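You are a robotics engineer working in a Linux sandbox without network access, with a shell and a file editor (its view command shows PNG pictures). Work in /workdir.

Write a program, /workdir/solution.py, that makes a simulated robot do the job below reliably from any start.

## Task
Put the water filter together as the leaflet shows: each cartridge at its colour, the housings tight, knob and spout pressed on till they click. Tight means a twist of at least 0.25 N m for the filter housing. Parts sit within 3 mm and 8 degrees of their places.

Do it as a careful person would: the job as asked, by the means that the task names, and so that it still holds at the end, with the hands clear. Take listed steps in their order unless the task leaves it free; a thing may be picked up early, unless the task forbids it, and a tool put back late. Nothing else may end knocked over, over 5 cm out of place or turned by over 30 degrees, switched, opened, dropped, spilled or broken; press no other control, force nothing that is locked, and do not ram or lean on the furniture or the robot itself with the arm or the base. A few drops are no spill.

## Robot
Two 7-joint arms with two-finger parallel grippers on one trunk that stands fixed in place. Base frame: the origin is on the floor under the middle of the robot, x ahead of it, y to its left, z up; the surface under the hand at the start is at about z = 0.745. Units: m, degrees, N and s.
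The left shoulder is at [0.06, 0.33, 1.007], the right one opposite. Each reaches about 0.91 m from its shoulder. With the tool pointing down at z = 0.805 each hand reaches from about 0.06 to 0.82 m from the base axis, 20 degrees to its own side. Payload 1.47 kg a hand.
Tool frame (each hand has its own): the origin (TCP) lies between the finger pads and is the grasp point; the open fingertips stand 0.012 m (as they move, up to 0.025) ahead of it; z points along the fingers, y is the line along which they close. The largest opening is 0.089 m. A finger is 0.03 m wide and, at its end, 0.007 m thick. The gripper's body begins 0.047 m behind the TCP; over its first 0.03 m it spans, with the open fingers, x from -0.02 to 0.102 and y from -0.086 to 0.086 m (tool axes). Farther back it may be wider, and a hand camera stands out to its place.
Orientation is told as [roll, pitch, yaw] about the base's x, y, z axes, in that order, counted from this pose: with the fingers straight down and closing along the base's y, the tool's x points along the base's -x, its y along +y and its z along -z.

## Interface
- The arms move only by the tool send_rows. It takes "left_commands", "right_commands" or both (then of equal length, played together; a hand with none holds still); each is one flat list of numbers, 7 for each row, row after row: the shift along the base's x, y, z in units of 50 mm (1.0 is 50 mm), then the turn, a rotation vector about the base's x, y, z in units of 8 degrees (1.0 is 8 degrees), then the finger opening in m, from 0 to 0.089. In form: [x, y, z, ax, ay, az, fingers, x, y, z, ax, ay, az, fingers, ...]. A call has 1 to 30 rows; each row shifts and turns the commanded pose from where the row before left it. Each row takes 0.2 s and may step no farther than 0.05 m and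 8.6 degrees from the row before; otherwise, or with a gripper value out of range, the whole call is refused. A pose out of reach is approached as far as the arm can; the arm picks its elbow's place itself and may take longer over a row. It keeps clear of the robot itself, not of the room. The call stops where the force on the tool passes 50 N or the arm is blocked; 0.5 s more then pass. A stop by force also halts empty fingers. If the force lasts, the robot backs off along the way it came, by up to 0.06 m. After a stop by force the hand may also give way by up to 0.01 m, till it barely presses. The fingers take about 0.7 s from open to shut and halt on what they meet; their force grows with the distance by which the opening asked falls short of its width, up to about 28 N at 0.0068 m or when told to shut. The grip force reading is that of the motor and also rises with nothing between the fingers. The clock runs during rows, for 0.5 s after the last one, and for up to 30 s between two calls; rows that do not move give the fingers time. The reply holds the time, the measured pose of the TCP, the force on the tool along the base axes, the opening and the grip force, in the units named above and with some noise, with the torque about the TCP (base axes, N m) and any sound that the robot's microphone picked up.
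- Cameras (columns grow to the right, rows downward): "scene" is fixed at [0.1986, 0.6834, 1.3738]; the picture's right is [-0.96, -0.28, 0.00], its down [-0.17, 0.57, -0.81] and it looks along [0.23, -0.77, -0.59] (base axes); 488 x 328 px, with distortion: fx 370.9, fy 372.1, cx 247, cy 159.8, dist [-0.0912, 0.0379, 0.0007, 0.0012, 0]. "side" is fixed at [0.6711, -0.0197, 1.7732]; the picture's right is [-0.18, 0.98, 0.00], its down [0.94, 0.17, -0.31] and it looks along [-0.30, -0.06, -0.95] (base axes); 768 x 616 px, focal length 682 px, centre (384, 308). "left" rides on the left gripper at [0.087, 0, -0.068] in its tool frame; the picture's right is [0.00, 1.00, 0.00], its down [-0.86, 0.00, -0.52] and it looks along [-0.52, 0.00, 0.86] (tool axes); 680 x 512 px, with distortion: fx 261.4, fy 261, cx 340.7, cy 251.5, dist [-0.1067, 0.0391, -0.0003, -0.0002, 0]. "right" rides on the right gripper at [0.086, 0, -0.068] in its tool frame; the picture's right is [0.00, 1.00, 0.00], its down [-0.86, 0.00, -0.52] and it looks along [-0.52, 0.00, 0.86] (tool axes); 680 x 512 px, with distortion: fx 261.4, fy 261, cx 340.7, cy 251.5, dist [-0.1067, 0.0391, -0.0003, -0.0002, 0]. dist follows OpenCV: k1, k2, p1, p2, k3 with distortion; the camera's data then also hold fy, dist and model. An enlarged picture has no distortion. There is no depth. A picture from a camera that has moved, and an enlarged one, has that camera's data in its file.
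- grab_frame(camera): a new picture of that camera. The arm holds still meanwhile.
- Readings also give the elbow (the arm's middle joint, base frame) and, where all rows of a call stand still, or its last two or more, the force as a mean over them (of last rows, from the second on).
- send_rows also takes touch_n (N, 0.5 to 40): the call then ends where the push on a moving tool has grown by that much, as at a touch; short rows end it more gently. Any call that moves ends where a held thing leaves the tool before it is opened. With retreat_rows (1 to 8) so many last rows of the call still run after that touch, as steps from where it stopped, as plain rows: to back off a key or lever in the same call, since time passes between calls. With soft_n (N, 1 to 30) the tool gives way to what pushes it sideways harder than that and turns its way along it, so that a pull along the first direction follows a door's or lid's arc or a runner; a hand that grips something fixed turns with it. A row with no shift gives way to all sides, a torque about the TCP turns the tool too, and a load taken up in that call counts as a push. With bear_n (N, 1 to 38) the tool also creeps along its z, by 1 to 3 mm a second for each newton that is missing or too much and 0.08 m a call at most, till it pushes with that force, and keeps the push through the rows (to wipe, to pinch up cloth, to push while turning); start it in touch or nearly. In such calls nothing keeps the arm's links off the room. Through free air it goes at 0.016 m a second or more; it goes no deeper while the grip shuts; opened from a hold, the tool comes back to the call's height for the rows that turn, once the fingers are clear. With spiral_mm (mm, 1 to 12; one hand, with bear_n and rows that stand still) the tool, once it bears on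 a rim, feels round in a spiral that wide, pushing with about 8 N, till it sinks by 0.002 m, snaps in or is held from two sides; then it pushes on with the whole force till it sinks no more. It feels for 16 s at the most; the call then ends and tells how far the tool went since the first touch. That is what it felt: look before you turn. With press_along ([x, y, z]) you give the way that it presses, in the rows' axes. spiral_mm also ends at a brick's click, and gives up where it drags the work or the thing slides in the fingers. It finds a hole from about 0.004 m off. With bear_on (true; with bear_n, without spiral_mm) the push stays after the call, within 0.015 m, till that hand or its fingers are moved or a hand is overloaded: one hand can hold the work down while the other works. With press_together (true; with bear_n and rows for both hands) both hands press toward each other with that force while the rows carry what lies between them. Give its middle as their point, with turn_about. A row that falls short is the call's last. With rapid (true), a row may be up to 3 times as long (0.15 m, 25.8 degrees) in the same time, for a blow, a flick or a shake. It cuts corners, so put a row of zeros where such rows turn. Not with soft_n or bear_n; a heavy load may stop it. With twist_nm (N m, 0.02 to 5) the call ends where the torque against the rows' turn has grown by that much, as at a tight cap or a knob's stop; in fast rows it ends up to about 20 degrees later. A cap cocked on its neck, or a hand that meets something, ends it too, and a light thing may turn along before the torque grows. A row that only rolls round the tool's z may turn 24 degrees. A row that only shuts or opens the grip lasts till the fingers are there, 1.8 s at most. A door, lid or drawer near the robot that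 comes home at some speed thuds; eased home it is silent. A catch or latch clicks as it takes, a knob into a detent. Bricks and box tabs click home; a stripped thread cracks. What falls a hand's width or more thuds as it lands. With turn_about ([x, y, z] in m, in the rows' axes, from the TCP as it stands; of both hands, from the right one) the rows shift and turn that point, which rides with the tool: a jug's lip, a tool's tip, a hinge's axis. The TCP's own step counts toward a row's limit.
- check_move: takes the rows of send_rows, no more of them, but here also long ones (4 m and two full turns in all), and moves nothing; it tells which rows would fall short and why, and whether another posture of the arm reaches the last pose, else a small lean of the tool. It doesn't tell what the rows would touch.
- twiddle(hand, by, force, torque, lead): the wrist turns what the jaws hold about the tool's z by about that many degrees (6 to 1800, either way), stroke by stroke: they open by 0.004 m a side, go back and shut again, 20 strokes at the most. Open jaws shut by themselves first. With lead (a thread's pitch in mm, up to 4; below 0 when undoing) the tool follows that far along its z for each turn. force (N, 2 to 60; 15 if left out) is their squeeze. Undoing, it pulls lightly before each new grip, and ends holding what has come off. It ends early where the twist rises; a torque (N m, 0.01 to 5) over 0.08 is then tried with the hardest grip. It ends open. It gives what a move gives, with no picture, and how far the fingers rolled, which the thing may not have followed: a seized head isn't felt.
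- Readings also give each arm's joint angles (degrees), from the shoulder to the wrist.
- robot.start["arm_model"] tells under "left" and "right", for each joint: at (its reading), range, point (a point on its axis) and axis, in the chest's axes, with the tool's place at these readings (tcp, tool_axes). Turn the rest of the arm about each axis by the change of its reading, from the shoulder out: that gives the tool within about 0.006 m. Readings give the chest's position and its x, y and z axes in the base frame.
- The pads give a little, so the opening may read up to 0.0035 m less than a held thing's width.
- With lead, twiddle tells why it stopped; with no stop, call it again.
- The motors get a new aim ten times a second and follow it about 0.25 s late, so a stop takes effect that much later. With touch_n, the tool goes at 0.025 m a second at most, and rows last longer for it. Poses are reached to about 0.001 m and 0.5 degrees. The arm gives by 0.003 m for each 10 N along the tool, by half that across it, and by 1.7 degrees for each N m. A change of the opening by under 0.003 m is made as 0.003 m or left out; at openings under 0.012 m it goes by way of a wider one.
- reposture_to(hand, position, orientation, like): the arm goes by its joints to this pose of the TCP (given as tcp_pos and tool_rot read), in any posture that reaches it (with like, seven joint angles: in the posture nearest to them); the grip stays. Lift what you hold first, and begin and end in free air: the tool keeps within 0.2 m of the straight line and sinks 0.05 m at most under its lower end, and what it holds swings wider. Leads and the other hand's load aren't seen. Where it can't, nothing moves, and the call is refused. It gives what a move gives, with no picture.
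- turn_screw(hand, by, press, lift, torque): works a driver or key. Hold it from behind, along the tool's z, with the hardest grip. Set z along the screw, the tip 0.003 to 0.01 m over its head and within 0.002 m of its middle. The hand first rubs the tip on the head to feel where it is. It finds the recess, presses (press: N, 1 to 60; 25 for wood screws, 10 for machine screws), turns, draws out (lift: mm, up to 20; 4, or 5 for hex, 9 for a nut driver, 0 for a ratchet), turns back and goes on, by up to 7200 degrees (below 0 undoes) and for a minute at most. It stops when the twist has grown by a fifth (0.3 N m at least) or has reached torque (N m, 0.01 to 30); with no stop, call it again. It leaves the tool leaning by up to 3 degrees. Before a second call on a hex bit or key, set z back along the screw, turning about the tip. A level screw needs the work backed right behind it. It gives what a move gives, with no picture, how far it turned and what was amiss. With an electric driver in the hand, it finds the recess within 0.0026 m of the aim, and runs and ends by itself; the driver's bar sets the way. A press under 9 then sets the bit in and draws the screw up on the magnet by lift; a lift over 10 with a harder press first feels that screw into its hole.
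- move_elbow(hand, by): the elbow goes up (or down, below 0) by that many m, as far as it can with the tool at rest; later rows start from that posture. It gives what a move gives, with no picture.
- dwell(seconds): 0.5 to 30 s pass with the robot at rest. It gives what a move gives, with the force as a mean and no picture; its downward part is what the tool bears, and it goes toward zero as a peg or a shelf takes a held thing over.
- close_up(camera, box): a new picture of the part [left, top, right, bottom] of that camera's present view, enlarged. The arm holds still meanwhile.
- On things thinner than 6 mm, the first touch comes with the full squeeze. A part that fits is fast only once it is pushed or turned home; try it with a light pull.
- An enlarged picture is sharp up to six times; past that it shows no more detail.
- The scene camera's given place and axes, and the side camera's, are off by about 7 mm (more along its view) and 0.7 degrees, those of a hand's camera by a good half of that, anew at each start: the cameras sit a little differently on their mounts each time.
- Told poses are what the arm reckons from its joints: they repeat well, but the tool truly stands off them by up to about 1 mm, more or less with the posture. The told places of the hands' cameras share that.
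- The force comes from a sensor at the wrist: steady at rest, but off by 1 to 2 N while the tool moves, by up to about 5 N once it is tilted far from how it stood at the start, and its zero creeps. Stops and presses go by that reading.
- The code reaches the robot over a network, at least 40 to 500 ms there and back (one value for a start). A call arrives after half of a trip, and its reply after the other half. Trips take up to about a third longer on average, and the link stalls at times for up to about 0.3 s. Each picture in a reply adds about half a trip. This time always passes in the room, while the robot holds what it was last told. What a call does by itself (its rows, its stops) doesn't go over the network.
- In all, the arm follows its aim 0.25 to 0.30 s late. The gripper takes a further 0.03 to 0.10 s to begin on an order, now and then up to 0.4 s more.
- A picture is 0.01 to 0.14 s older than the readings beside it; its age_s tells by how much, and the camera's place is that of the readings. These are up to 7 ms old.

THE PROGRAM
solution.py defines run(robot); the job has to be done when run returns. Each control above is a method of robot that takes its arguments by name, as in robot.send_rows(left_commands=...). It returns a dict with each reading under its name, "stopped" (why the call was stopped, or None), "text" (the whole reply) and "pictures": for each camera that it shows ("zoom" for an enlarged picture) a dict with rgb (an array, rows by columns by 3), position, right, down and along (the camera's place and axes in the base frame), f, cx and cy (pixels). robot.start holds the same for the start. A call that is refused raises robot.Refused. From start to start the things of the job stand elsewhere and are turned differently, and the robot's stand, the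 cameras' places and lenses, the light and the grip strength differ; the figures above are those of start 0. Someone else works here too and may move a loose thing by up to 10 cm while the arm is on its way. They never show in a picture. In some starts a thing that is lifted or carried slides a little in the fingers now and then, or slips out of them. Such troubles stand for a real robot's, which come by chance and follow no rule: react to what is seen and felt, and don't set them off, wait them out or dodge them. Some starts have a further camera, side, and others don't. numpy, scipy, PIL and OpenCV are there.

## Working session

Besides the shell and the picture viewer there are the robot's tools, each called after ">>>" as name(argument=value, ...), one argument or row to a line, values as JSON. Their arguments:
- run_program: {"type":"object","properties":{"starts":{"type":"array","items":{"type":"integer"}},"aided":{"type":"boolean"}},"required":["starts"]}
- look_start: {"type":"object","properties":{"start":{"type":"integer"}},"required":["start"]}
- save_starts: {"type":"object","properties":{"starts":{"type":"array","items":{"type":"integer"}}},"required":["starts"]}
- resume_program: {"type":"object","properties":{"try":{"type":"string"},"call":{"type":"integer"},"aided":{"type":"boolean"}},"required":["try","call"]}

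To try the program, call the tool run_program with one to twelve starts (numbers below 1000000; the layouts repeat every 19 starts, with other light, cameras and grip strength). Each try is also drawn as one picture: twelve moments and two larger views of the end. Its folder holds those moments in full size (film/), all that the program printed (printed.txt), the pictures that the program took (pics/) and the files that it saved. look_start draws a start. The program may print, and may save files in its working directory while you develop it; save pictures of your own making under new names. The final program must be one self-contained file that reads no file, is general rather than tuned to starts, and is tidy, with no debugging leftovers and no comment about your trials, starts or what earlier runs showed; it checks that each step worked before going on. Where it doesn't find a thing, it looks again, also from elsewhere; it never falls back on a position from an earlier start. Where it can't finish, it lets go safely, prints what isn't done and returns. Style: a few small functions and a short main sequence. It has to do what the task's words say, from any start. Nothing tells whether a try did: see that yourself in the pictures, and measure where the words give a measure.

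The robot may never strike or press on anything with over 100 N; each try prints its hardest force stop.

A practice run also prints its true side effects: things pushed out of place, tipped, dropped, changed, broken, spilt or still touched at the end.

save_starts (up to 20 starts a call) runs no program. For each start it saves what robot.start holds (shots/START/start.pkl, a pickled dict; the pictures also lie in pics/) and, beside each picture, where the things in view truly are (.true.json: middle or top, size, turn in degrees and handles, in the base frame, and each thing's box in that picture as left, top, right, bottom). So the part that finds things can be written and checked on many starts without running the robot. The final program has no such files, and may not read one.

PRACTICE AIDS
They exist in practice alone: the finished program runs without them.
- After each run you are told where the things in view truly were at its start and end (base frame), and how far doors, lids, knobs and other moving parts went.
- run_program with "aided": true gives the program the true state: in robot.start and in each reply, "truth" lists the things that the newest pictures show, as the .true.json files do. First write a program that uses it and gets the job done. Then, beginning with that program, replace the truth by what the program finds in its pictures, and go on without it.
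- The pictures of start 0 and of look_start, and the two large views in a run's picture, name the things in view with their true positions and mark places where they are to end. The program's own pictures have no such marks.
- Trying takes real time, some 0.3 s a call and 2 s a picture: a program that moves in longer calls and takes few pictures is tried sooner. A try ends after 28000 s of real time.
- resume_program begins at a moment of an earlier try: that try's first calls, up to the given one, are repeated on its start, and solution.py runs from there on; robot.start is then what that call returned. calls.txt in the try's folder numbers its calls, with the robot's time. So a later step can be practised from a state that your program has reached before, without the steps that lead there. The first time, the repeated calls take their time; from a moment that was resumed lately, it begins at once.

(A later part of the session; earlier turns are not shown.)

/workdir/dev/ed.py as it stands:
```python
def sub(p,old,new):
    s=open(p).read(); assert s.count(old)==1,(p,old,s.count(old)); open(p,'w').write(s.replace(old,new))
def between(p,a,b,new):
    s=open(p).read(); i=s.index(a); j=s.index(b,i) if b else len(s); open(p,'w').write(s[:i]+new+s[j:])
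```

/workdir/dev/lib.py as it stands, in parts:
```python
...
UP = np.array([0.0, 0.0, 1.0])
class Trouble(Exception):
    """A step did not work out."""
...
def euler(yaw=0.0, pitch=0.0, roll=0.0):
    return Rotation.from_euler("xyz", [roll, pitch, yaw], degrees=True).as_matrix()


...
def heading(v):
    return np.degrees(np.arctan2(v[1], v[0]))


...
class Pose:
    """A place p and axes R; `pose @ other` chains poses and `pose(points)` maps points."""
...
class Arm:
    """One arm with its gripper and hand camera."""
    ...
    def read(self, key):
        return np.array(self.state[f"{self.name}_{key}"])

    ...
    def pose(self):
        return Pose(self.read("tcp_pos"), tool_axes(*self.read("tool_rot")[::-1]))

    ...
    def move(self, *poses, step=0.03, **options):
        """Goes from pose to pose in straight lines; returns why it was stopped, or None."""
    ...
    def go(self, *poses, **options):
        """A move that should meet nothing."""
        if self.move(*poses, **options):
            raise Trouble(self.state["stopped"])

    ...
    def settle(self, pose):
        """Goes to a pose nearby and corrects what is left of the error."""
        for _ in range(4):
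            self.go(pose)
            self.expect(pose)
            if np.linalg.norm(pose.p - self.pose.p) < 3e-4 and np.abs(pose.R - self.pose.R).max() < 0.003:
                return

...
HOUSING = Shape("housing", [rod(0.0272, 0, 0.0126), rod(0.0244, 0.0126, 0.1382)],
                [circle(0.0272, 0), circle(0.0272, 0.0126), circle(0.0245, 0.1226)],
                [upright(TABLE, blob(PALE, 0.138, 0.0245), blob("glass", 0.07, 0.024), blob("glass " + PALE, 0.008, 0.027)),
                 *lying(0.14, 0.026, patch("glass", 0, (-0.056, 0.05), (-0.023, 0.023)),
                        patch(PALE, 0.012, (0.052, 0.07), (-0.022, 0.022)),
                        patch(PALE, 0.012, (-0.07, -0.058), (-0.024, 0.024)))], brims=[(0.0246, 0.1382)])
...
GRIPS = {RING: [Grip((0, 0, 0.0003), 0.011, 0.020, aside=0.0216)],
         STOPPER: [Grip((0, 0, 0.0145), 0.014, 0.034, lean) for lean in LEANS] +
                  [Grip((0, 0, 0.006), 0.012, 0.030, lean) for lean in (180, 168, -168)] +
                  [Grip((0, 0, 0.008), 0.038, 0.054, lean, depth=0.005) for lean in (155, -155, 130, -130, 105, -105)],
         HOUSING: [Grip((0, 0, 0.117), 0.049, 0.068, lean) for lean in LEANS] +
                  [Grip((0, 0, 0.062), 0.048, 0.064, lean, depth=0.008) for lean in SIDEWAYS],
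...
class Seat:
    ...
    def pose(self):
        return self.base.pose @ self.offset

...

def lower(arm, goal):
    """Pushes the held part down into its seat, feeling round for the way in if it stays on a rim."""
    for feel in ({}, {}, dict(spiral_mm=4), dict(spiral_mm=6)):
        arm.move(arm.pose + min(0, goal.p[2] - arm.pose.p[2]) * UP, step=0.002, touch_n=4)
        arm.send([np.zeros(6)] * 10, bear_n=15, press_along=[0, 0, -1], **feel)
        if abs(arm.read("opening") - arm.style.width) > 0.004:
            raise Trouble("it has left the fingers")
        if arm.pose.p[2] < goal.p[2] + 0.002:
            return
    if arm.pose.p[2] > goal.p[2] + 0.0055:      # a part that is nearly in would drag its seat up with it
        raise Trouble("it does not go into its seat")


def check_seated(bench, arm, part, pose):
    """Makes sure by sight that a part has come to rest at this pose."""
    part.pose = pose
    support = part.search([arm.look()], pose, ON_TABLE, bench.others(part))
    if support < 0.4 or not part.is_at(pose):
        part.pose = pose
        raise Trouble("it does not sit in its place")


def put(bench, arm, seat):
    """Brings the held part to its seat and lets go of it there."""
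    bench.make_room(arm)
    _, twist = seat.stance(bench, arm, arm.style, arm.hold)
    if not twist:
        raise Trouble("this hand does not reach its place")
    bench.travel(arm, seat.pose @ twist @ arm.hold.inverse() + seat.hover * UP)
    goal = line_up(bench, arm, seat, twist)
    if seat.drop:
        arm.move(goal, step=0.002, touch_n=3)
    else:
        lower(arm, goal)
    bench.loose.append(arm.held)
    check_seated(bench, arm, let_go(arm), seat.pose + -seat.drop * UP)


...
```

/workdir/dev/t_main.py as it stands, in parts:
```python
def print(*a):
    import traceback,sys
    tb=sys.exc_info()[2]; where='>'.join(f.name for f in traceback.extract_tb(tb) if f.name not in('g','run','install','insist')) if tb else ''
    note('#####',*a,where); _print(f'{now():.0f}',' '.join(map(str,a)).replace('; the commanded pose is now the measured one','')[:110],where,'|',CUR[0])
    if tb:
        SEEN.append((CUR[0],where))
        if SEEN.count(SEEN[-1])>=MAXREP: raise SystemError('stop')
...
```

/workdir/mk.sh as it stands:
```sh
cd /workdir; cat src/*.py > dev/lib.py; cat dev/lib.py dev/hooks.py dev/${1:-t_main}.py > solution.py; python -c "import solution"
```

>>> resume_program(
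  try="042_start70",
  call=575,
)

```text
start 70: the program crashed; ended at 1532 s after 15 calls; force stops 0; side effects: wf housing0 is still touched; picture: runs/044_start70/film.png
truly, at the start (base frame, m): seal ring middle [0.414, 0.13, 0.758], turned -7.0 degrees; sediment cartridge middle [0.714, 0.266, 0.792], turned -13.0 degrees; cartridge stopper middle [0.675, 0.192, 0.757], turned 157.0 degrees; seal ring middle [0.403, 0.044, 0.758], turned -7.0 degrees; carbon cartridge middle [0.608, 0.348, 0.792], turned 112.0 degrees; cartridge stopper middle [0.478, 0.299, 0.757], turned -30.0 degrees; seal ring middle [0.392, -0.043, 0.758], turned -7.0 degrees; ceramic cartridge middle [0.548, 0.285, 0.792], turned -15.0 degrees; cartridge stopper middle [0.432, 0.229, 0.757], turned -124.0 degrees; filter housing middle [0.562, -0.174, 0.771], turned -118.0 degrees; filter housing middle [0.63, -0.295, 0.771], turned 123.0 degrees; filter housing middle [0.422, -0.181, 0.771], turned 63.0 degrees; swan spout middle [0.635, -0.004, 0.835], turned -110.0 degrees; tap knob middle [0.35, -0.133, 0.755], turned -153.0 degrees; brown studded roller middle [0.415, 0.585, 0.76], turned -90.0 degrees; red studded roller middle [0.42, 0.66, 0.76], turned -90.0 degrees
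truly, at the end (base frame, m): seal ring middle [0.525, 0.169, 0.777], turned 4.0 degrees; sediment cartridge middle [0.525, 0.17, 0.834], turned -23.0 degrees; cartridge stopper middle [0.525, 0.17, 0.887], turned 146.0 degrees; seal ring middle [0.525, 0.085, 0.777], turned -17.0 degrees; carbon cartridge middle [0.525, 0.085, 0.834], turned 82.0 degrees; cartridge stopper middle [0.526, 0.085, 0.887], turned -59.0 degrees; seal ring middle [0.525, 0.0, 0.777], turned 76.0 degrees; ceramic cartridge middle [0.526, 0.001, 0.835], turned -45.0 degrees; cartridge stopper middle [0.527, 0.002, 0.887], turned -164.0 degrees; filter housing middle [0.528, 0.004, 0.862], turned 152.0 degrees; filter housing middle [0.525, 0.085, 0.85], turned 158.0 degrees; filter housing middle [0.525, 0.17, 0.85], turned -175.0 degrees; swan spout middle [0.635, -0.004, 0.835], turned -110.0 degrees; tap knob middle [0.35, -0.133, 0.755], turned -153.0 degrees; spout stand middle [0.641, 0.011, 0.759], turned -110.0 degrees; seal rest middle [0.403, 0.044, 0.75], turned -98.0 degrees
start [5.273e-01 9.000e-04 1.062e+00] 0.0487
(2, 1.6) touch [ 1.3  1.3 -0.2] F[ 0.  -0.7 -0.5] spiral [ 0.7 -0.3 -1.5] F[-12.4  -0.3   9.1] 17.5 None ["left joints allow a turn about the tool's z of: [170.0, -200.0]", 'the left tool went since the first touch: [0.0004, 0.0004, -0.0008]']
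Traceback (most recent call last):
  File "solution.py", line 1263, in run
    arm.settle(g+.004*UP); arm.move(g,step=.002,touch_n=4); a=st(); t=arm.state['time_s']
    ~~~~~~~~~~^^^^^^^^^^^
  File "solution.py", line 224, in settle
    self.expect(pose)
    ~~~~~~~~~~~^^^^^^
  File "solution.py", line 218, in expect
    raise Trouble(f"the {self.name} arm does not get to {pose.p.round(2)}")
<run_path>.Trouble: the left arm does not get to [ 0.53 -0.    0.93]
```

```bash
cd /workdir; cat > /tmp/e.py <<'E'
import sys; sys.path.insert(0,'dev')
from ed import *
H='src/h_work.py'
sub(H,'def lower(arm, goal):','def lower(arm, goal, force=15):')
sub(H,'bear_n=15, press_along','bear_n=force, press_along')
sub(H,'''def check_seated(''','''def catch_thread(arm):
    """Slides a housing round on the rim of its boss till the start of the thread holds it."""
    path = [radius * euler(yaw)[0] for radius, step in ((0.0022, 60), (0.0035, 40)) for yaw in range(0, 361, step)]
    for slide in np.diff([np.zeros(3), *path, np.zeros(3)], axis=0):
        before = arm.pose
        arm.send([np.r_[slide / 2, 0, 0, 0]] * 2 + [np.zeros(6)] * 3, bear_n=5, press_along=[0, 0, -1])
        if np.linalg.norm((arm.pose.p - before.p)[:2]) < 0.35 * np.linalg.norm(slide):
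            return
    raise Trouble("its thread does not catch")


def check_seated(''')
sub(H,'''        arm.move(goal, step=0.002, touch_n=3)
    else:
''','''        arm.move(goal, step=0.002, touch_n=3)
    elif seat.shape is HOUSING:
        lower(arm, goal, force=5)
        catch_thread(arm)
    else:
''')
E
python /tmp/e.py; sh mk.sh; cat > dev/t_seat.py <<'E'
def run(robot):
    arm=Arm(robot,'left'); arm.opening=0; P=arm.pose; arm.style=GRIPS[HOUSING][0]
    goal=P+-(.133)*UP; goal=goal+(-.002,-.0016,0)
    arm.move(goal+.008*UP,step=.002,touch_n=4); arm.settle(goal+.008*UP); F0=arm.read('wrist_force')
    def st(): return f'{((arm.pose.p-goal.p)*1000).round(1)[:].tolist()}F{(arm.read("wrist_force")-F0).round()[:2].tolist()}'.replace(' ','')
    send=arm.send; on=[0]
    def snd(*a,**k):
        r=send(*a,**k)
        if on[0]: print(st(),end=' ')
        return r
    arm.send=snd
    for d in ((2,1.6),(0,0),(3,0),(-2,2),(0,3),(-3,-1),(1,-3),(0.5,0.5),(3,3)):
        g=goal+np.r_[d,0]/1000
        for _ in range(3): arm.go(g+.008*UP)
        lower(arm,g,5); print(d,st(),end=' : '); on[0]=1
        try: catch_thread(arm)
        except Trouble as t: print(t)
        on[0]=0; print(); arm.go(arm.pose+.008*UP); print('   lifted',st())
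E
cat dev/lib.py dev/t_seat.py > solution.py
```

```text
(no output)
```

>>> resume_program(
  try="042_start70",
  call=575,
)

```text
start 70: the program ran to its end; ended at 1679 s after 100 calls; force stops 1, the hardest at 50 N; side effects: wf housing0 is still touched; picture: runs/045_start70/film.png
truly, at the start (base frame, m): seal ring middle [0.414, 0.13, 0.758], turned -7.0 degrees; sediment cartridge middle [0.714, 0.266, 0.792], turned -13.0 degrees; cartridge stopper middle [0.675, 0.192, 0.757], turned 157.0 degrees; seal ring middle [0.403, 0.044, 0.758], turned -7.0 degrees; carbon cartridge middle [0.608, 0.348, 0.792], turned 112.0 degrees; cartridge stopper middle [0.478, 0.299, 0.757], turned -30.0 degrees; seal ring middle [0.392, -0.043, 0.758], turned -7.0 degrees; ceramic cartridge middle [0.548, 0.285, 0.792], turned -15.0 degrees; cartridge stopper middle [0.432, 0.229, 0.757], turned -124.0 degrees; filter housing middle [0.562, -0.174, 0.771], turned -118.0 degrees; filter housing middle [0.63, -0.295, 0.771], turned 123.0 degrees; filter housing middle [0.422, -0.181, 0.771], turned 63.0 degrees; swan spout middle [0.635, -0.004, 0.835], turned -110.0 degrees; tap knob middle [0.35, -0.133, 0.755], turned -153.0 degrees; brown studded roller middle [0.415, 0.585, 0.76], turned -90.0 degrees; red studded roller middle [0.42, 0.66, 0.76], turned -90.0 degrees
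truly, at the end (base frame, m): seal ring middle [0.525, 0.169, 0.777], turned 4.0 degrees; sediment cartridge middle [0.525, 0.17, 0.834], turned -23.0 degrees; cartridge stopper middle [0.525, 0.17, 0.887], turned 146.0 degrees; seal ring middle [0.525, 0.085, 0.777], turned -17.0 degrees; carbon cartridge middle [0.525, 0.085, 0.834], turned 82.0 degrees; cartridge stopper middle [0.526, 0.085, 0.887], turned -59.0 degrees; seal ring middle [0.525, 0.0, 0.777], turned 76.0 degrees; ceramic cartridge middle [0.526, 0.001, 0.835], turned -43.0 degrees; cartridge stopper middle [0.527, 0.003, 0.887], turned -162.0 degrees; filter housing middle [0.528, 0.005, 0.86], turned 152.0 degrees; filter housing middle [0.525, 0.085, 0.85], turned 158.0 degrees; filter housing middle [0.525, 0.17, 0.85], turned -175.0 degrees; swan spout middle [0.635, -0.004, 0.835], turned -110.0 degrees; tap knob middle [0.35, -0.133, 0.755], turned -153.0 degrees; spout stand middle [0.641, 0.011, 0.759], turned -110.0 degrees; seal rest middle [0.403, 0.044, 0.75], turned -98.0 degrees
(2, 1.6) [2.5,2.3,-3.8]F[-1.0,0.0] : [3.4,1.0,-3.6]F[0.0,0.0] [1.0,-1.3,-5.1]F[-3.0,1.0] [0.9,-1.2,-5.1]F[-0.0,0.0] 
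   lifted [0.1,-0.1,-1.0]F[0.0,0.0]
(0, 0) [0.7,-0.8,-5.0]F[0.0,-0.0] : [0.8,-0.9,-4.9]F[-4.0,1.0] 
   lifted [2.8,0.7,0.2]F[0.0,-0.0]
(3, 0) [3.4,0.0,-4.9]F[0.0,0.0] : [4.9,-0.5,-4.9]F[-1.0,1.0] [5.1,-1.4,-4.7]F[0.0,1.0] [4.1,-1.2,-4.7]F[1.0,1.0] [0.6,-1.0,-5.2]F[-2.0,-0.0] [0.7,-0.9,-5.2]F[-2.0,-3.0] 
   lifted [2.3,2.6,-0.6]F[-0.0,0.0]
(-2, 2) [-1.1,2.2,-5.0]F[-1.0,1.0] : [0.6,2.9,-6.8]F[-1.0,0.0] [0.2,1.9,-6.5]F[-0.0,2.0] [-1.1,1.5,-6.7]F[1.0,1.0] [-2.8,2.5,-6.9]F[1.0,-0.0] [-2.5,3.3,-7.2]F[1.0,-1.0] [-1.3,3.6,-6.7]F[-1.0,-1.0] [-0.4,2.2,-6.7]F[-2.0,0.0] [1.8,2.7,-7.8]F[-1.0,0.0] [1.3,1.6,-7.6]F[0.0,2.0] [0.9,-1.1,-8.1]F[4.0,-1.0] [0.8,-1.0,-8.1]F[8.0,-4.0] 
   lifted [-4.0,-0.1,-4.9]F[0.0,0.0]
(0, 3) [0.7,2.7,-11.0]F[-1.0,1.0] : [3.5,2.5,-12.0]F[-0.0,0.0] [2.4,2.2,-11.8]F[1.0,1.0] [1.6,1.5,-11.8]F[2.0,1.0] [-1.0,2.5,-13.3]F[-1.0,1.0] [-1.1,3.5,-13.7]F[-1.0,-1.0] [0.8,3.6,-13.7]F[-2.0,-0.0] [1.4,3.0,-13.5]F[-2.0,0.0] [3.3,2.8,-13.5]F[-2.0,1.0] [3.1,1.4,-13.5]F[-0.0,2.0] [0.4,-0.9,-13.7]F[-1.0,0.0] [0.3,-0.8,-13.7]F[4.0,-3.0] 
   lifted [-1.8,0.2,-9.8]F[0.0,-0.0]
(-3, -1) [-2.7,-1.2,-15.8]F[0.0,0.0] : [-2.1,-1.1,-15.7]F[-1.0,0.0] 
   lifted [-0.9,-0.4,-9.7]F[0.0,0.0]
(1, -3) [0.8,-1.2,-15.7]F[-4.0,6.0] : [0.8,-1.2,-15.6]F[-8.0,7.0] 
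   lifted [2.9,-2.7,-8.9]F[-0.0,0.0]
(0.5, 0.5) [0.7,-0.9,-15.4]F[-1.0,-1.0] : [0.8,-0.9,-15.4]F[-6.0,1.0] 
   lifted [3.3,1.2,-10.0]F[-0.0,0.0]
(3, 3) [3.4,2.3,-15.4]F[-1.0,2.0] : [4.6,2.0,-15.4]F[-2.0,1.0] [5.0,0.7,-15.2]F[-0.0,1.0] [3.9,0.6,-15.3]F[2.0,1.0] [3.0,1.4,-15.5]F[1.0,-1.0] [3.2,2.4,-15.4]F[1.0,-2.0] [3.8,2.5,-15.9]F[-1.0,-2.0] 
   lifted [3.7,4.0,-12.2]F[-1.0,-2.0]
```

```bash
cd /workdir; for r in runs/04[2]* runs/03[2-8]*; do [ -f $r/notes.txt ] && awk -v r=$r '/=====/{c=$NF} c~/hous/ && /touch_n.: 4/ && /row/ {print r, c, $0}' $r/notes.txt | cut -c1-150; done | head -20
cat > /tmp/e.py <<'E'
import sys; sys.path.insert(0,'dev')
from ed import *
H='src/h_work.py'
sub(H,'def lower(arm, goal, force=15):','def lower(arm, goal):')
sub(H,'bear_n=force, press_along','bear_n=15, press_along')
between(H,'def catch_thread','def check_seated(','''def catch_thread(arm, goal):
    """Sets a housing down on its boss and slides it round there till the start of the thread holds it."""
    if arm.move(goal + 0.004 * UP, step=0.002, touch_n=4):
        lower(arm, goal)
    spiral = [0.004 * share * euler(860 * share)[0] - 0.0005 * UP for share in np.sqrt(np.linspace(0, 1, 29))]
    for _ in range(2):
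        arm.move(Pose(goal.p - 0.008 * UP, arm.pose.R), step=0.001, touch_n=3)
        if arm.send([np.r_[slide, 0, 0, 0] for slide in np.diff([np.zeros(3), *spiral], axis=0)], touch_n=4):
            return
        arm.send([np.r_[0.001 * UP - spiral[-1], 0, 0, 0]])
    raise Trouble("its thread does not catch")


''')
sub(H,'''        lower(arm, goal, force=5)
        catch_thread(arm)
''','''        catch_thread(arm, goal)
''')
E
python /tmp/e.py; sh mk.sh; cat > dev/t_seat.py <<'E'
def run(robot):
    arm=Arm(robot,'left'); arm.opening=0; P=arm.pose; arm.style=GRIPS[HOUSING][0]
    goal=P+-(.133)*UP; goal=goal+(-.002,-.0016,0)
    arm.move(goal+.008*UP,step=.002,touch_n=4); arm.settle(goal+.008*UP); F0=arm.read('wrist_force')
    def st(): return f'{((arm.pose.p-goal.p)*1000).round(1)[:].tolist()}F{(arm.read("wrist_force")-F0).round().tolist()}'.replace(' ','').replace('.0,',',')
    send=arm.send; on=[0]
    def snd(*a,**k):
        r=send(*a,**k)
        if on[0]: print(st(),str(r or '')[11:17]+('!!' if 'touch' not in str(k) and r else ''),end=' ')
        return r
    arm.send=snd
    for d in ((2,1.6),(0,0),(3,0),(-2,2),(0,3),(-3,-1),(1,-3),(0.5,0.5),(3,3),(2,-3),(-1.5,1)):
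        g=goal+np.r_[d,0]/1000
        for _ in range(3): arm.go(g+.008*UP)
        print(d,end=' : '); on[0]=1
        try: catch_thread(arm,g)
        except Trouble as t: print(t)
        on[0]=0; print(); arm.go(arm.pose+.008*UP)
E
cat dev/lib.py dev/t_seat.py > solution.py
```

```text
runs/042_start66 hous+0.09 890 c422    l send_rows {'touch_n': 4} [0.5241 0.1701 1.0027] F [-0.4  0.   0.6] o 0.0484  
runs/042_start66 hous+0.09 896 c423    l send_rows {'touch_n': 4} [0.5241 0.1706 0.9446] F [-0.6  0.1  0.4] o 0.0484  
runs/042_start66 hous+0.09 899 c424    l send_rows {'touch_n': 4} [0.5245 0.1704 0.928 ] F [ 0.  -0.2  0.5] o 0.0484 stopped in row 10 (left hand): th
runs/042_start66 hous+0.00 1119 c495    l send_rows {'touch_n': 4} [0.5253 0.0882 1.0044] F [-0.5 -0.2 -0.8] o 0.0487  
runs/042_start66 hous+0.00 1125 c496    l send_rows {'touch_n': 4} [0.5256 0.089  0.9461] F [-0.3 -0.1 -0.5] o 0.0487  
runs/042_start66 hous+0.00 1128 c497    l send_rows {'touch_n': 4} [0.525  0.0892 0.9283] F [-0.3 -0.3 -0.4] o 0.0487  
runs/042_start66 hous-0.09 1338 c562    l send_rows {'touch_n': 4} [0.5247 0.0013 1.0025] F [-1.  -0.4 -0.5] o 0.0487  
runs/042_start66 hous-0.09 1344 c563    l send_rows {'touch_n': 4} [0.5247 0.001  0.9449] F [-0.6 -0.5 -0.3] o 0.0487  
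runs/042_start66 hous-0.09 1347 c564    l send_rows {'touch_n': 4} [0.5247 0.0011 0.9286] F [-0.8 -0.5  2.6] o 0.0487  
runs/042_start67 hous+0.09 723 c362    l send_rows {'touch_n': 4} [0.4743 0.0706 1.0017] F [-0.3  0.2 -0.5] o 0.0488  
runs/042_start67 hous+0.09 730 c363    l send_rows {'touch_n': 4} [0.4744 0.0709 0.9434] F [-0.6  0.4 -0.4] o 0.0488  
runs/042_start67 hous+0.09 732 c364    l send_rows {'touch_n': 4} [0.4751 0.07   0.9271] F [-0.3  0.4 -0.2] o 0.0488 stopped in row 10 (left hand): th
runs/042_start67 hous+0.00 955 c440    l send_rows {'touch_n': 4} [ 0.4743 -0.0148  1.0039] F [-0.1  0.5 -1.5] o 0.0488  
runs/042_start67 hous+0.00 962 c441    l send_rows {'touch_n': 4} [ 0.4745 -0.015   0.9459] F [-0.3  0.8 -1.5] o 0.0488  
runs/042_start67 hous+0.00 964 c442    l send_rows {'touch_n': 4} [ 0.4746 -0.0151  0.9286] F [-0.1  0.5 -1.5] o 0.0488  
runs/042_start67 hous-0.09 1181 c522    l send_rows {'touch_n': 4} [ 0.4755 -0.1013  1.0027] F [-0.6  0.4 -1.4] o 0.0484  
runs/042_start67 hous-0.09 1187 c523    l send_rows {'touch_n': 4} [ 0.4757 -0.1014  0.9446] F [-0.4  0.4 -1.5] o 0.0484  
runs/042_start67 hous-0.09 1190 c524    l send_rows {'touch_n': 4} [ 0.4753 -0.0998  0.9268] F [-0.6  1.2 -0.5] o 0.0484 stopped in row 10 (left hand)
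runs/042_start68 hous+0.09 1058 c510    r send_rows {'touch_n': 4} [0.5739 0.069  1.0047] F [-1.1 -0.2 -0.5] o 0.0488  
runs/042_start68 hous+0.09 1065 c511    r send_rows {'touch_n': 4} [0.573  0.069  0.9466] F [-1.  -0.6 -0.6] o 0.0488  
```

>>> resume_program(
  try="042_start70",
  call=575,
)

```text
start 70: the program ran to its end; ended at 1653 s after 83 calls; force stops 0; side effects: wf housing0 is still touched; picture: runs/046_start70/film.png
truly, at the start (base frame, m): seal ring middle [0.414, 0.13, 0.758], turned -7.0 degrees; sediment cartridge middle [0.714, 0.266, 0.792], turned -13.0 degrees; cartridge stopper middle [0.675, 0.192, 0.757], turned 157.0 degrees; seal ring middle [0.403, 0.044, 0.758], turned -7.0 degrees; carbon cartridge middle [0.608, 0.348, 0.792], turned 112.0 degrees; cartridge stopper middle [0.478, 0.299, 0.757], turned -30.0 degrees; seal ring middle [0.392, -0.043, 0.758], turned -7.0 degrees; ceramic cartridge middle [0.548, 0.285, 0.792], turned -15.0 degrees; cartridge stopper middle [0.432, 0.229, 0.757], turned -124.0 degrees; filter housing middle [0.562, -0.174, 0.771], turned -118.0 degrees; filter housing middle [0.63, -0.295, 0.771], turned 123.0 degrees; filter housing middle [0.422, -0.181, 0.771], turned 63.0 degrees; swan spout middle [0.635, -0.004, 0.835], turned -110.0 degrees; tap knob middle [0.35, -0.133, 0.755], turned -153.0 degrees; brown studded roller middle [0.415, 0.585, 0.76], turned -90.0 degrees; red studded roller middle [0.42, 0.66, 0.76], turned -90.0 degrees
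truly, at the end (base frame, m): seal ring middle [0.525, 0.169, 0.777], turned 4.0 degrees; sediment cartridge middle [0.525, 0.17, 0.834], turned -23.0 degrees; cartridge stopper middle [0.525, 0.17, 0.887], turned 146.0 degrees; seal ring middle [0.525, 0.085, 0.777], turned -17.0 degrees; carbon cartridge middle [0.525, 0.085, 0.834], turned 82.0 degrees; cartridge stopper middle [0.526, 0.085, 0.887], turned -59.0 degrees; seal ring middle [0.525, 0.0, 0.777], turned 76.0 degrees; ceramic cartridge middle [0.525, 0.0, 0.835], turned -38.0 degrees; cartridge stopper middle [0.525, -0.001, 0.887], turned -157.0 degrees; filter housing middle [0.523, -0.002, 0.866], turned 156.0 degrees; filter housing middle [0.525, 0.085, 0.85], turned 158.0 degrees; filter housing middle [0.525, 0.17, 0.85], turned -175.0 degrees; swan spout middle [0.635, -0.004, 0.835], turned -110.0 degrees; tap knob middle [0.35, -0.133, 0.755], turned -153.0 degrees; spout stand middle [0.641, 0.011, 0.759], turned -110.0 degrees; seal rest middle [0.403, 0.044, 0.75], turned -98.0 degrees
(2, 1.6) : [1.9,1.6,3.6]F[0,0,0.0]  [0.5,-0.5,-1.0]F[0,-2,1.0] row 6  [0.6,-0.6,-1.0]F[-4,1,2.0] row 7  
(0, 0) : [-0.6,-0.9,3.3]F[0,0,0.0]  [-0.2,-0.1,-0.5]F[0,0,1.0] row 9  [-1,0.8,-1.3]F[3,-3,-1.0] row 15 
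(3, 0) : [2.9,0,4.6]F[0,0,0.0]  [3.1,-0.2,-1.1]F[0,0,1.0] row 9  [-0.3,-0.1,-1.7]F[0,0,1.0] row 14 
(-2, 2) : [-1.7,2.2,3.9]F[0,0,0.0]  [-1.2,1.6,-0.6]F[0,0,1.0] row 8  [-1.2,1.4,-1.3]F[5,-2,-0.0] row 13 
(0, 3) : [-0.2,2.4,3.9]F[0,0,0.0]  [0.1,2.8,-0.7]F[0,0,1.0] row 8  [-0.9,1,-1.9]F[-4,1,2.0] row 9  
(-3, -1) : [-3.8,-1,3.4]F[0,0,0.0]  [-1.2,1,-1.5]F[3,0,1.0] row 7  [-1.1,0.9,-1.5]F[-1,3,2.0] row 8  
(1, -3) : [1.2,-2.1,4.5]F[0,0,0.0]  [1.1,-3.7,-1.7]F[0,0,1.0] row 10 [-0.8,1,-1.7]F[-2,2,2.0] row 16 
(0.5, 0.5) : [0.9,0.1,4.1]F[0,0,0.0]  [-0.7,1,-1.6]F[-4,2,2.0] row 8  [-0.8,1,-1.6]F[-1,0,1.0] row 7  
(3, 3) : [2.8,2.9,4.0]F[-2,-1,0.0]  [2.7,3,-1.4]F[-1,-0,1.0] row 9  [2.9,5.4,-1.7]F[-1,-2,0.0] row 19 
(2, -3) : [1.7,-3,4.0]F[0,0,-0.0]  [2.1,-3.1,-1.5]F[-0,0,1.0] row 10 [-0.5,0.7,-3.1]F[-1,2,-1.0] row 15 
(-1.5, 1) : [-1.8,0.3,4.5]F[0,0,-0.0]  [-2,1.5,-2.7]F[0,1,1.0] row 11 [-0.7,0.3,-3.6]F[3,0,-1.0] row 11
```

```bash
cd /workdir; cat > /tmp/e.py <<'E'
import sys; sys.path.insert(0,'dev')
from ed import *
H='src/h_work.py'
between(H,'def catch_thread','def check_seated(','''def catch_thread(arm, goal):
    """Sets a housing down on its boss and slides it round there till the start of the thread holds it from two sides."""
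    if arm.move(goal + 0.004 * UP, step=0.002, touch_n=4):
        lower(arm, goal)
    spiral = [0.004 * share * euler(860 * share)[0] - 0.0005 * UP for share in np.sqrt(np.linspace(0, 1, 29))]
    for _ in range(3):
        arm.move(arm.pose + (goal.p[2] - 0.008 - arm.pose.p[2]) * UP, step=0.001, touch_n=3)
        start = arm.pose
        held = arm.send([np.r_[slide, 0, 0, 0] for slide in np.diff(spiral, axis=0, prepend=0)], touch_n=4)
        if arm.move(arm.pose + 0.0045 * euler(heading(start.p - arm.pose.p))[:, 0], step=0.001, touch_n=4) and held:
            return
    raise Trouble("its thread does not catch")


''')
E
python /tmp/e.py; sh mk.sh; sed -i 's/for d in ((2,1.6).*/for d in ((3,3),(0,0),(4,0),(-3,3),(2,1.6),(0,4),(-4,-1),(1,-4),(0.5,0.5),(3,-3)):/' dev/t_seat.py
cat dev/lib.py dev/t_seat.py > solution.py
```

```text
(no output)
```

>>> resume_program(
  try="042_start70",
  call=575,
)

```text
start 70: the program ran to its end; ended at 1656 s after 86 calls; force stops 0; side effects: wf housing0 is still touched; picture: runs/047_start70/film.png
truly, at the start (base frame, m): seal ring middle [0.414, 0.13, 0.758], turned -7.0 degrees; sediment cartridge middle [0.714, 0.266, 0.792], turned -13.0 degrees; cartridge stopper middle [0.675, 0.192, 0.757], turned 157.0 degrees; seal ring middle [0.403, 0.044, 0.758], turned -7.0 degrees; carbon cartridge middle [0.608, 0.348, 0.792], turned 112.0 degrees; cartridge stopper middle [0.478, 0.299, 0.757], turned -30.0 degrees; seal ring middle [0.392, -0.043, 0.758], turned -7.0 degrees; ceramic cartridge middle [0.548, 0.285, 0.792], turned -15.0 degrees; cartridge stopper middle [0.432, 0.229, 0.757], turned -124.0 degrees; filter housing middle [0.562, -0.174, 0.771], turned -118.0 degrees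; filter housing middle [0.63, -0.295, 0.771], turned 123.0 degrees; filter housing middle [0.422, -0.181, 0.771], turned 63.0 degrees; swan spout middle [0.635, -0.004, 0.835], turned -110.0 degrees; tap knob middle [0.35, -0.133, 0.755], turned -153.0 degrees; brown studded roller middle [0.415, 0.585, 0.76], turned -90.0 degrees; red studded roller middle [0.42, 0.66, 0.76], turned -90.0 degrees
truly, at the end (base frame, m): seal ring middle [0.525, 0.169, 0.777], turned 4.0 degrees; sediment cartridge middle [0.525, 0.17, 0.834], turned -23.0 degrees; cartridge stopper middle [0.525, 0.17, 0.887], turned 146.0 degrees; seal ring middle [0.525, 0.085, 0.777], turned -17.0 degrees; carbon cartridge middle [0.525, 0.085, 0.834], turned 82.0 degrees; cartridge stopper middle [0.526, 0.085, 0.887], turned -59.0 degrees; seal ring middle [0.525, 0.0, 0.777], turned 76.0 degrees; ceramic cartridge middle [0.525, 0.0, 0.834], turned -35.0 degrees; cartridge stopper middle [0.525, 0.0, 0.887], turned -154.0 degrees; filter housing middle [0.525, 0.0, 0.857], turned 146.0 degrees; filter housing middle [0.525, 0.085, 0.85], turned 158.0 degrees; filter housing middle [0.525, 0.17, 0.85], turned -175.0 degrees; swan spout middle [0.635, -0.004, 0.835], turned -110.0 degrees; tap knob middle [0.35, -0.133, 0.755], turned -153.0 degrees; spout stand middle [0.641, 0.011, 0.759], turned -110.0 degrees; seal rest middle [0.403, 0.044, 0.75], turned -98.0 degrees
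(3, 3) : [2.5,3.6,3.6]F[0,-0,0.0]  [2.7,3.2,-0.7]F[0,0,2.0] row 8  [0.4,-0.9,-1.3]F[0,-0,1.0] row 12 [0.4,-0.9,-1.3]F[-0,-0,1.0] row 3  
(0, 0) : [0,-0.4,3.9]F[0,0,0.0]  [0.5,-0.5,-1.2]F[-0,0,1.0] row 7  [0.6,-0.5,-1.2]F[-2,1,2.0] row 8  [0.5,-0.5,-1.2]F[0,0,1.0] row 6  
(4, 0) : [4.1,1,3.8]F[-0,0,0.0]  [4.5,0.6,-0.9]F[0,-0,2.0] row 8  [1,-1.1,-1.4]F[-2,-0,1.0] row 12 [0.9,-1.1,-1.4]F[-1,0,1.0] row 5  
(-3, 3) : [-3.7,3.4,3.2]F[1,-0,0.0]  [-2.8,3.1,-1.6]F[0,0,1.0] row 10 [0.2,-0.5,-2.5]F[3,-2,1.0] row 24 [0.3,-0.6,-2.5]F[0,-0,2.0] row 3  
(2, 1.6) : [1.9,2,3.6]F[-0,-0,0.0]  [2.1,1.7,-2.5]F[0,0,1.0] row 8  [0,-0.2,-2.5]F[2,-2,0.0] row 4  [0.1,-0.2,-2.5]F[-0,-0,1.0] row 6  
(0, 4) : [0.4,4.1,3.8]F[0,0,-0.0]  [0,4.1,-5.1]F[0,0,-0.0] row 10 [-0.2,0.1,-4.8]F[-2,-1,-1.0] row 11 [-0.2,0.2,-4.8]F[-1,-1,0.0] row 3  
(-4, -1) : [-4.4,-0.4,4.4]F[0,0,-0.0]  [-4.3,-1,-4.5]F[0,0,1.0] row 12 [-0.5,0,-5.1]F[7,0,-3.0] row 8  [-0.5,0.1,-5.1]F[0,0,1.0] row 5  
(1, -4) : [1.1,-3.9,3.6]F[0,0,0.0]  [1.7,-3.8,-4.9]F[0,0,1.0] row 12 [0.3,-0.5,-5.0]F[-2,2,2.0] row 16 [0.3,-0.5,-5.1]F[0,0,1.0] row 4  
(0.5, 0.5) : [0.7,0,4.6]F[0,1,-0.0]  [-0.8,0.8,-1.2]F[-2,2,2.0] row 7  [-0.8,0.9,-1.2]F[-2,0,1.0] row 6  [-0.8,0.8,-1.2]F[-4,2,2.0] row 3  
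(3, -3) : [2.6,-3.2,4.0]F[-0,0,0.0]  [2.5,-3.1,-1.1]F[0,0,1.0] row 10 [0.2,-0.4,-2.4]F[1,0,-1.0] row 14 [0.2,-0.4,-2.5]F[-0,0,-2.0] row 3
```

```bash
cd /workdir; ls; ls src dev; cat mk.sh; wc -l src/*.py
```

```text
dev
mk.sh
pics
runs
shots
solution.py
src
start0
view
dev:
dims.py
dims2.py
dims3.py
ds.py
ed.py
final_039.py
fstat.py
hl.py
hooks.py
lg.py
lib.py
m1.py
m2.py
man.json
meas.py
mkres.py
montage.py
mount0L.pkl
n.sh
pv.py
show.py
src_028
src_039
t_52.py
t_63.py
t_65.py
t_65b.py
t_65c.py
t_65d.py
t_65e.py
t_cal.py
t_cls.py
t_col.py
t_dark.py
t_det.py
t_dk.py
t_dk2.py
t_dk3.py
t_drop.py
t_ex0.py
t_ex1.py
t_ex2.py
t_ex3.py
t_ex4.py
t_ex5.py
t_ex6.py
t_fa.py
t_fall.py
t_force.py
t_fr.py
t_fr2.py
t_fr3.py
t_gap.py
t_gr.py
t_gr2.py
t_ik.py
t_main.py
t_meet.py
t_meet2.py
t_plan.py
t_seat.py
t_sp.py
t_sp2.py
t_sp3.py
t_spy.py
t_spy2.py
t_spy3.py
t_spy4.py
t_spy5.py
t_stock.py
t_survey.py
t_sw.py
t_top.py
t_yaw.py
x0.py
x1.py
x2.py
x3.py
x4.py

src:
a_base.py
b_arm.py
c_view.py
d_shape.py
e_parts.py
f_bench.py
g_plan.py
h_work.py
i_main.py
cd /workdir; cat src/*.py > dev/lib.py; cat dev/lib.py dev/hooks.py dev/${1:-t_main}.py > solution.py; python -c "import solution"
   85 src/a_base.py
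  161 src/b_arm.py
   82 src/c_view.py
  178 src/d_shape.py
  114 src/e_parts.py
  215 src/f_bench.py
  103 src/g_plan.py
  253 src/h_work.py
   80 src/i_main.py
 1271 total
```

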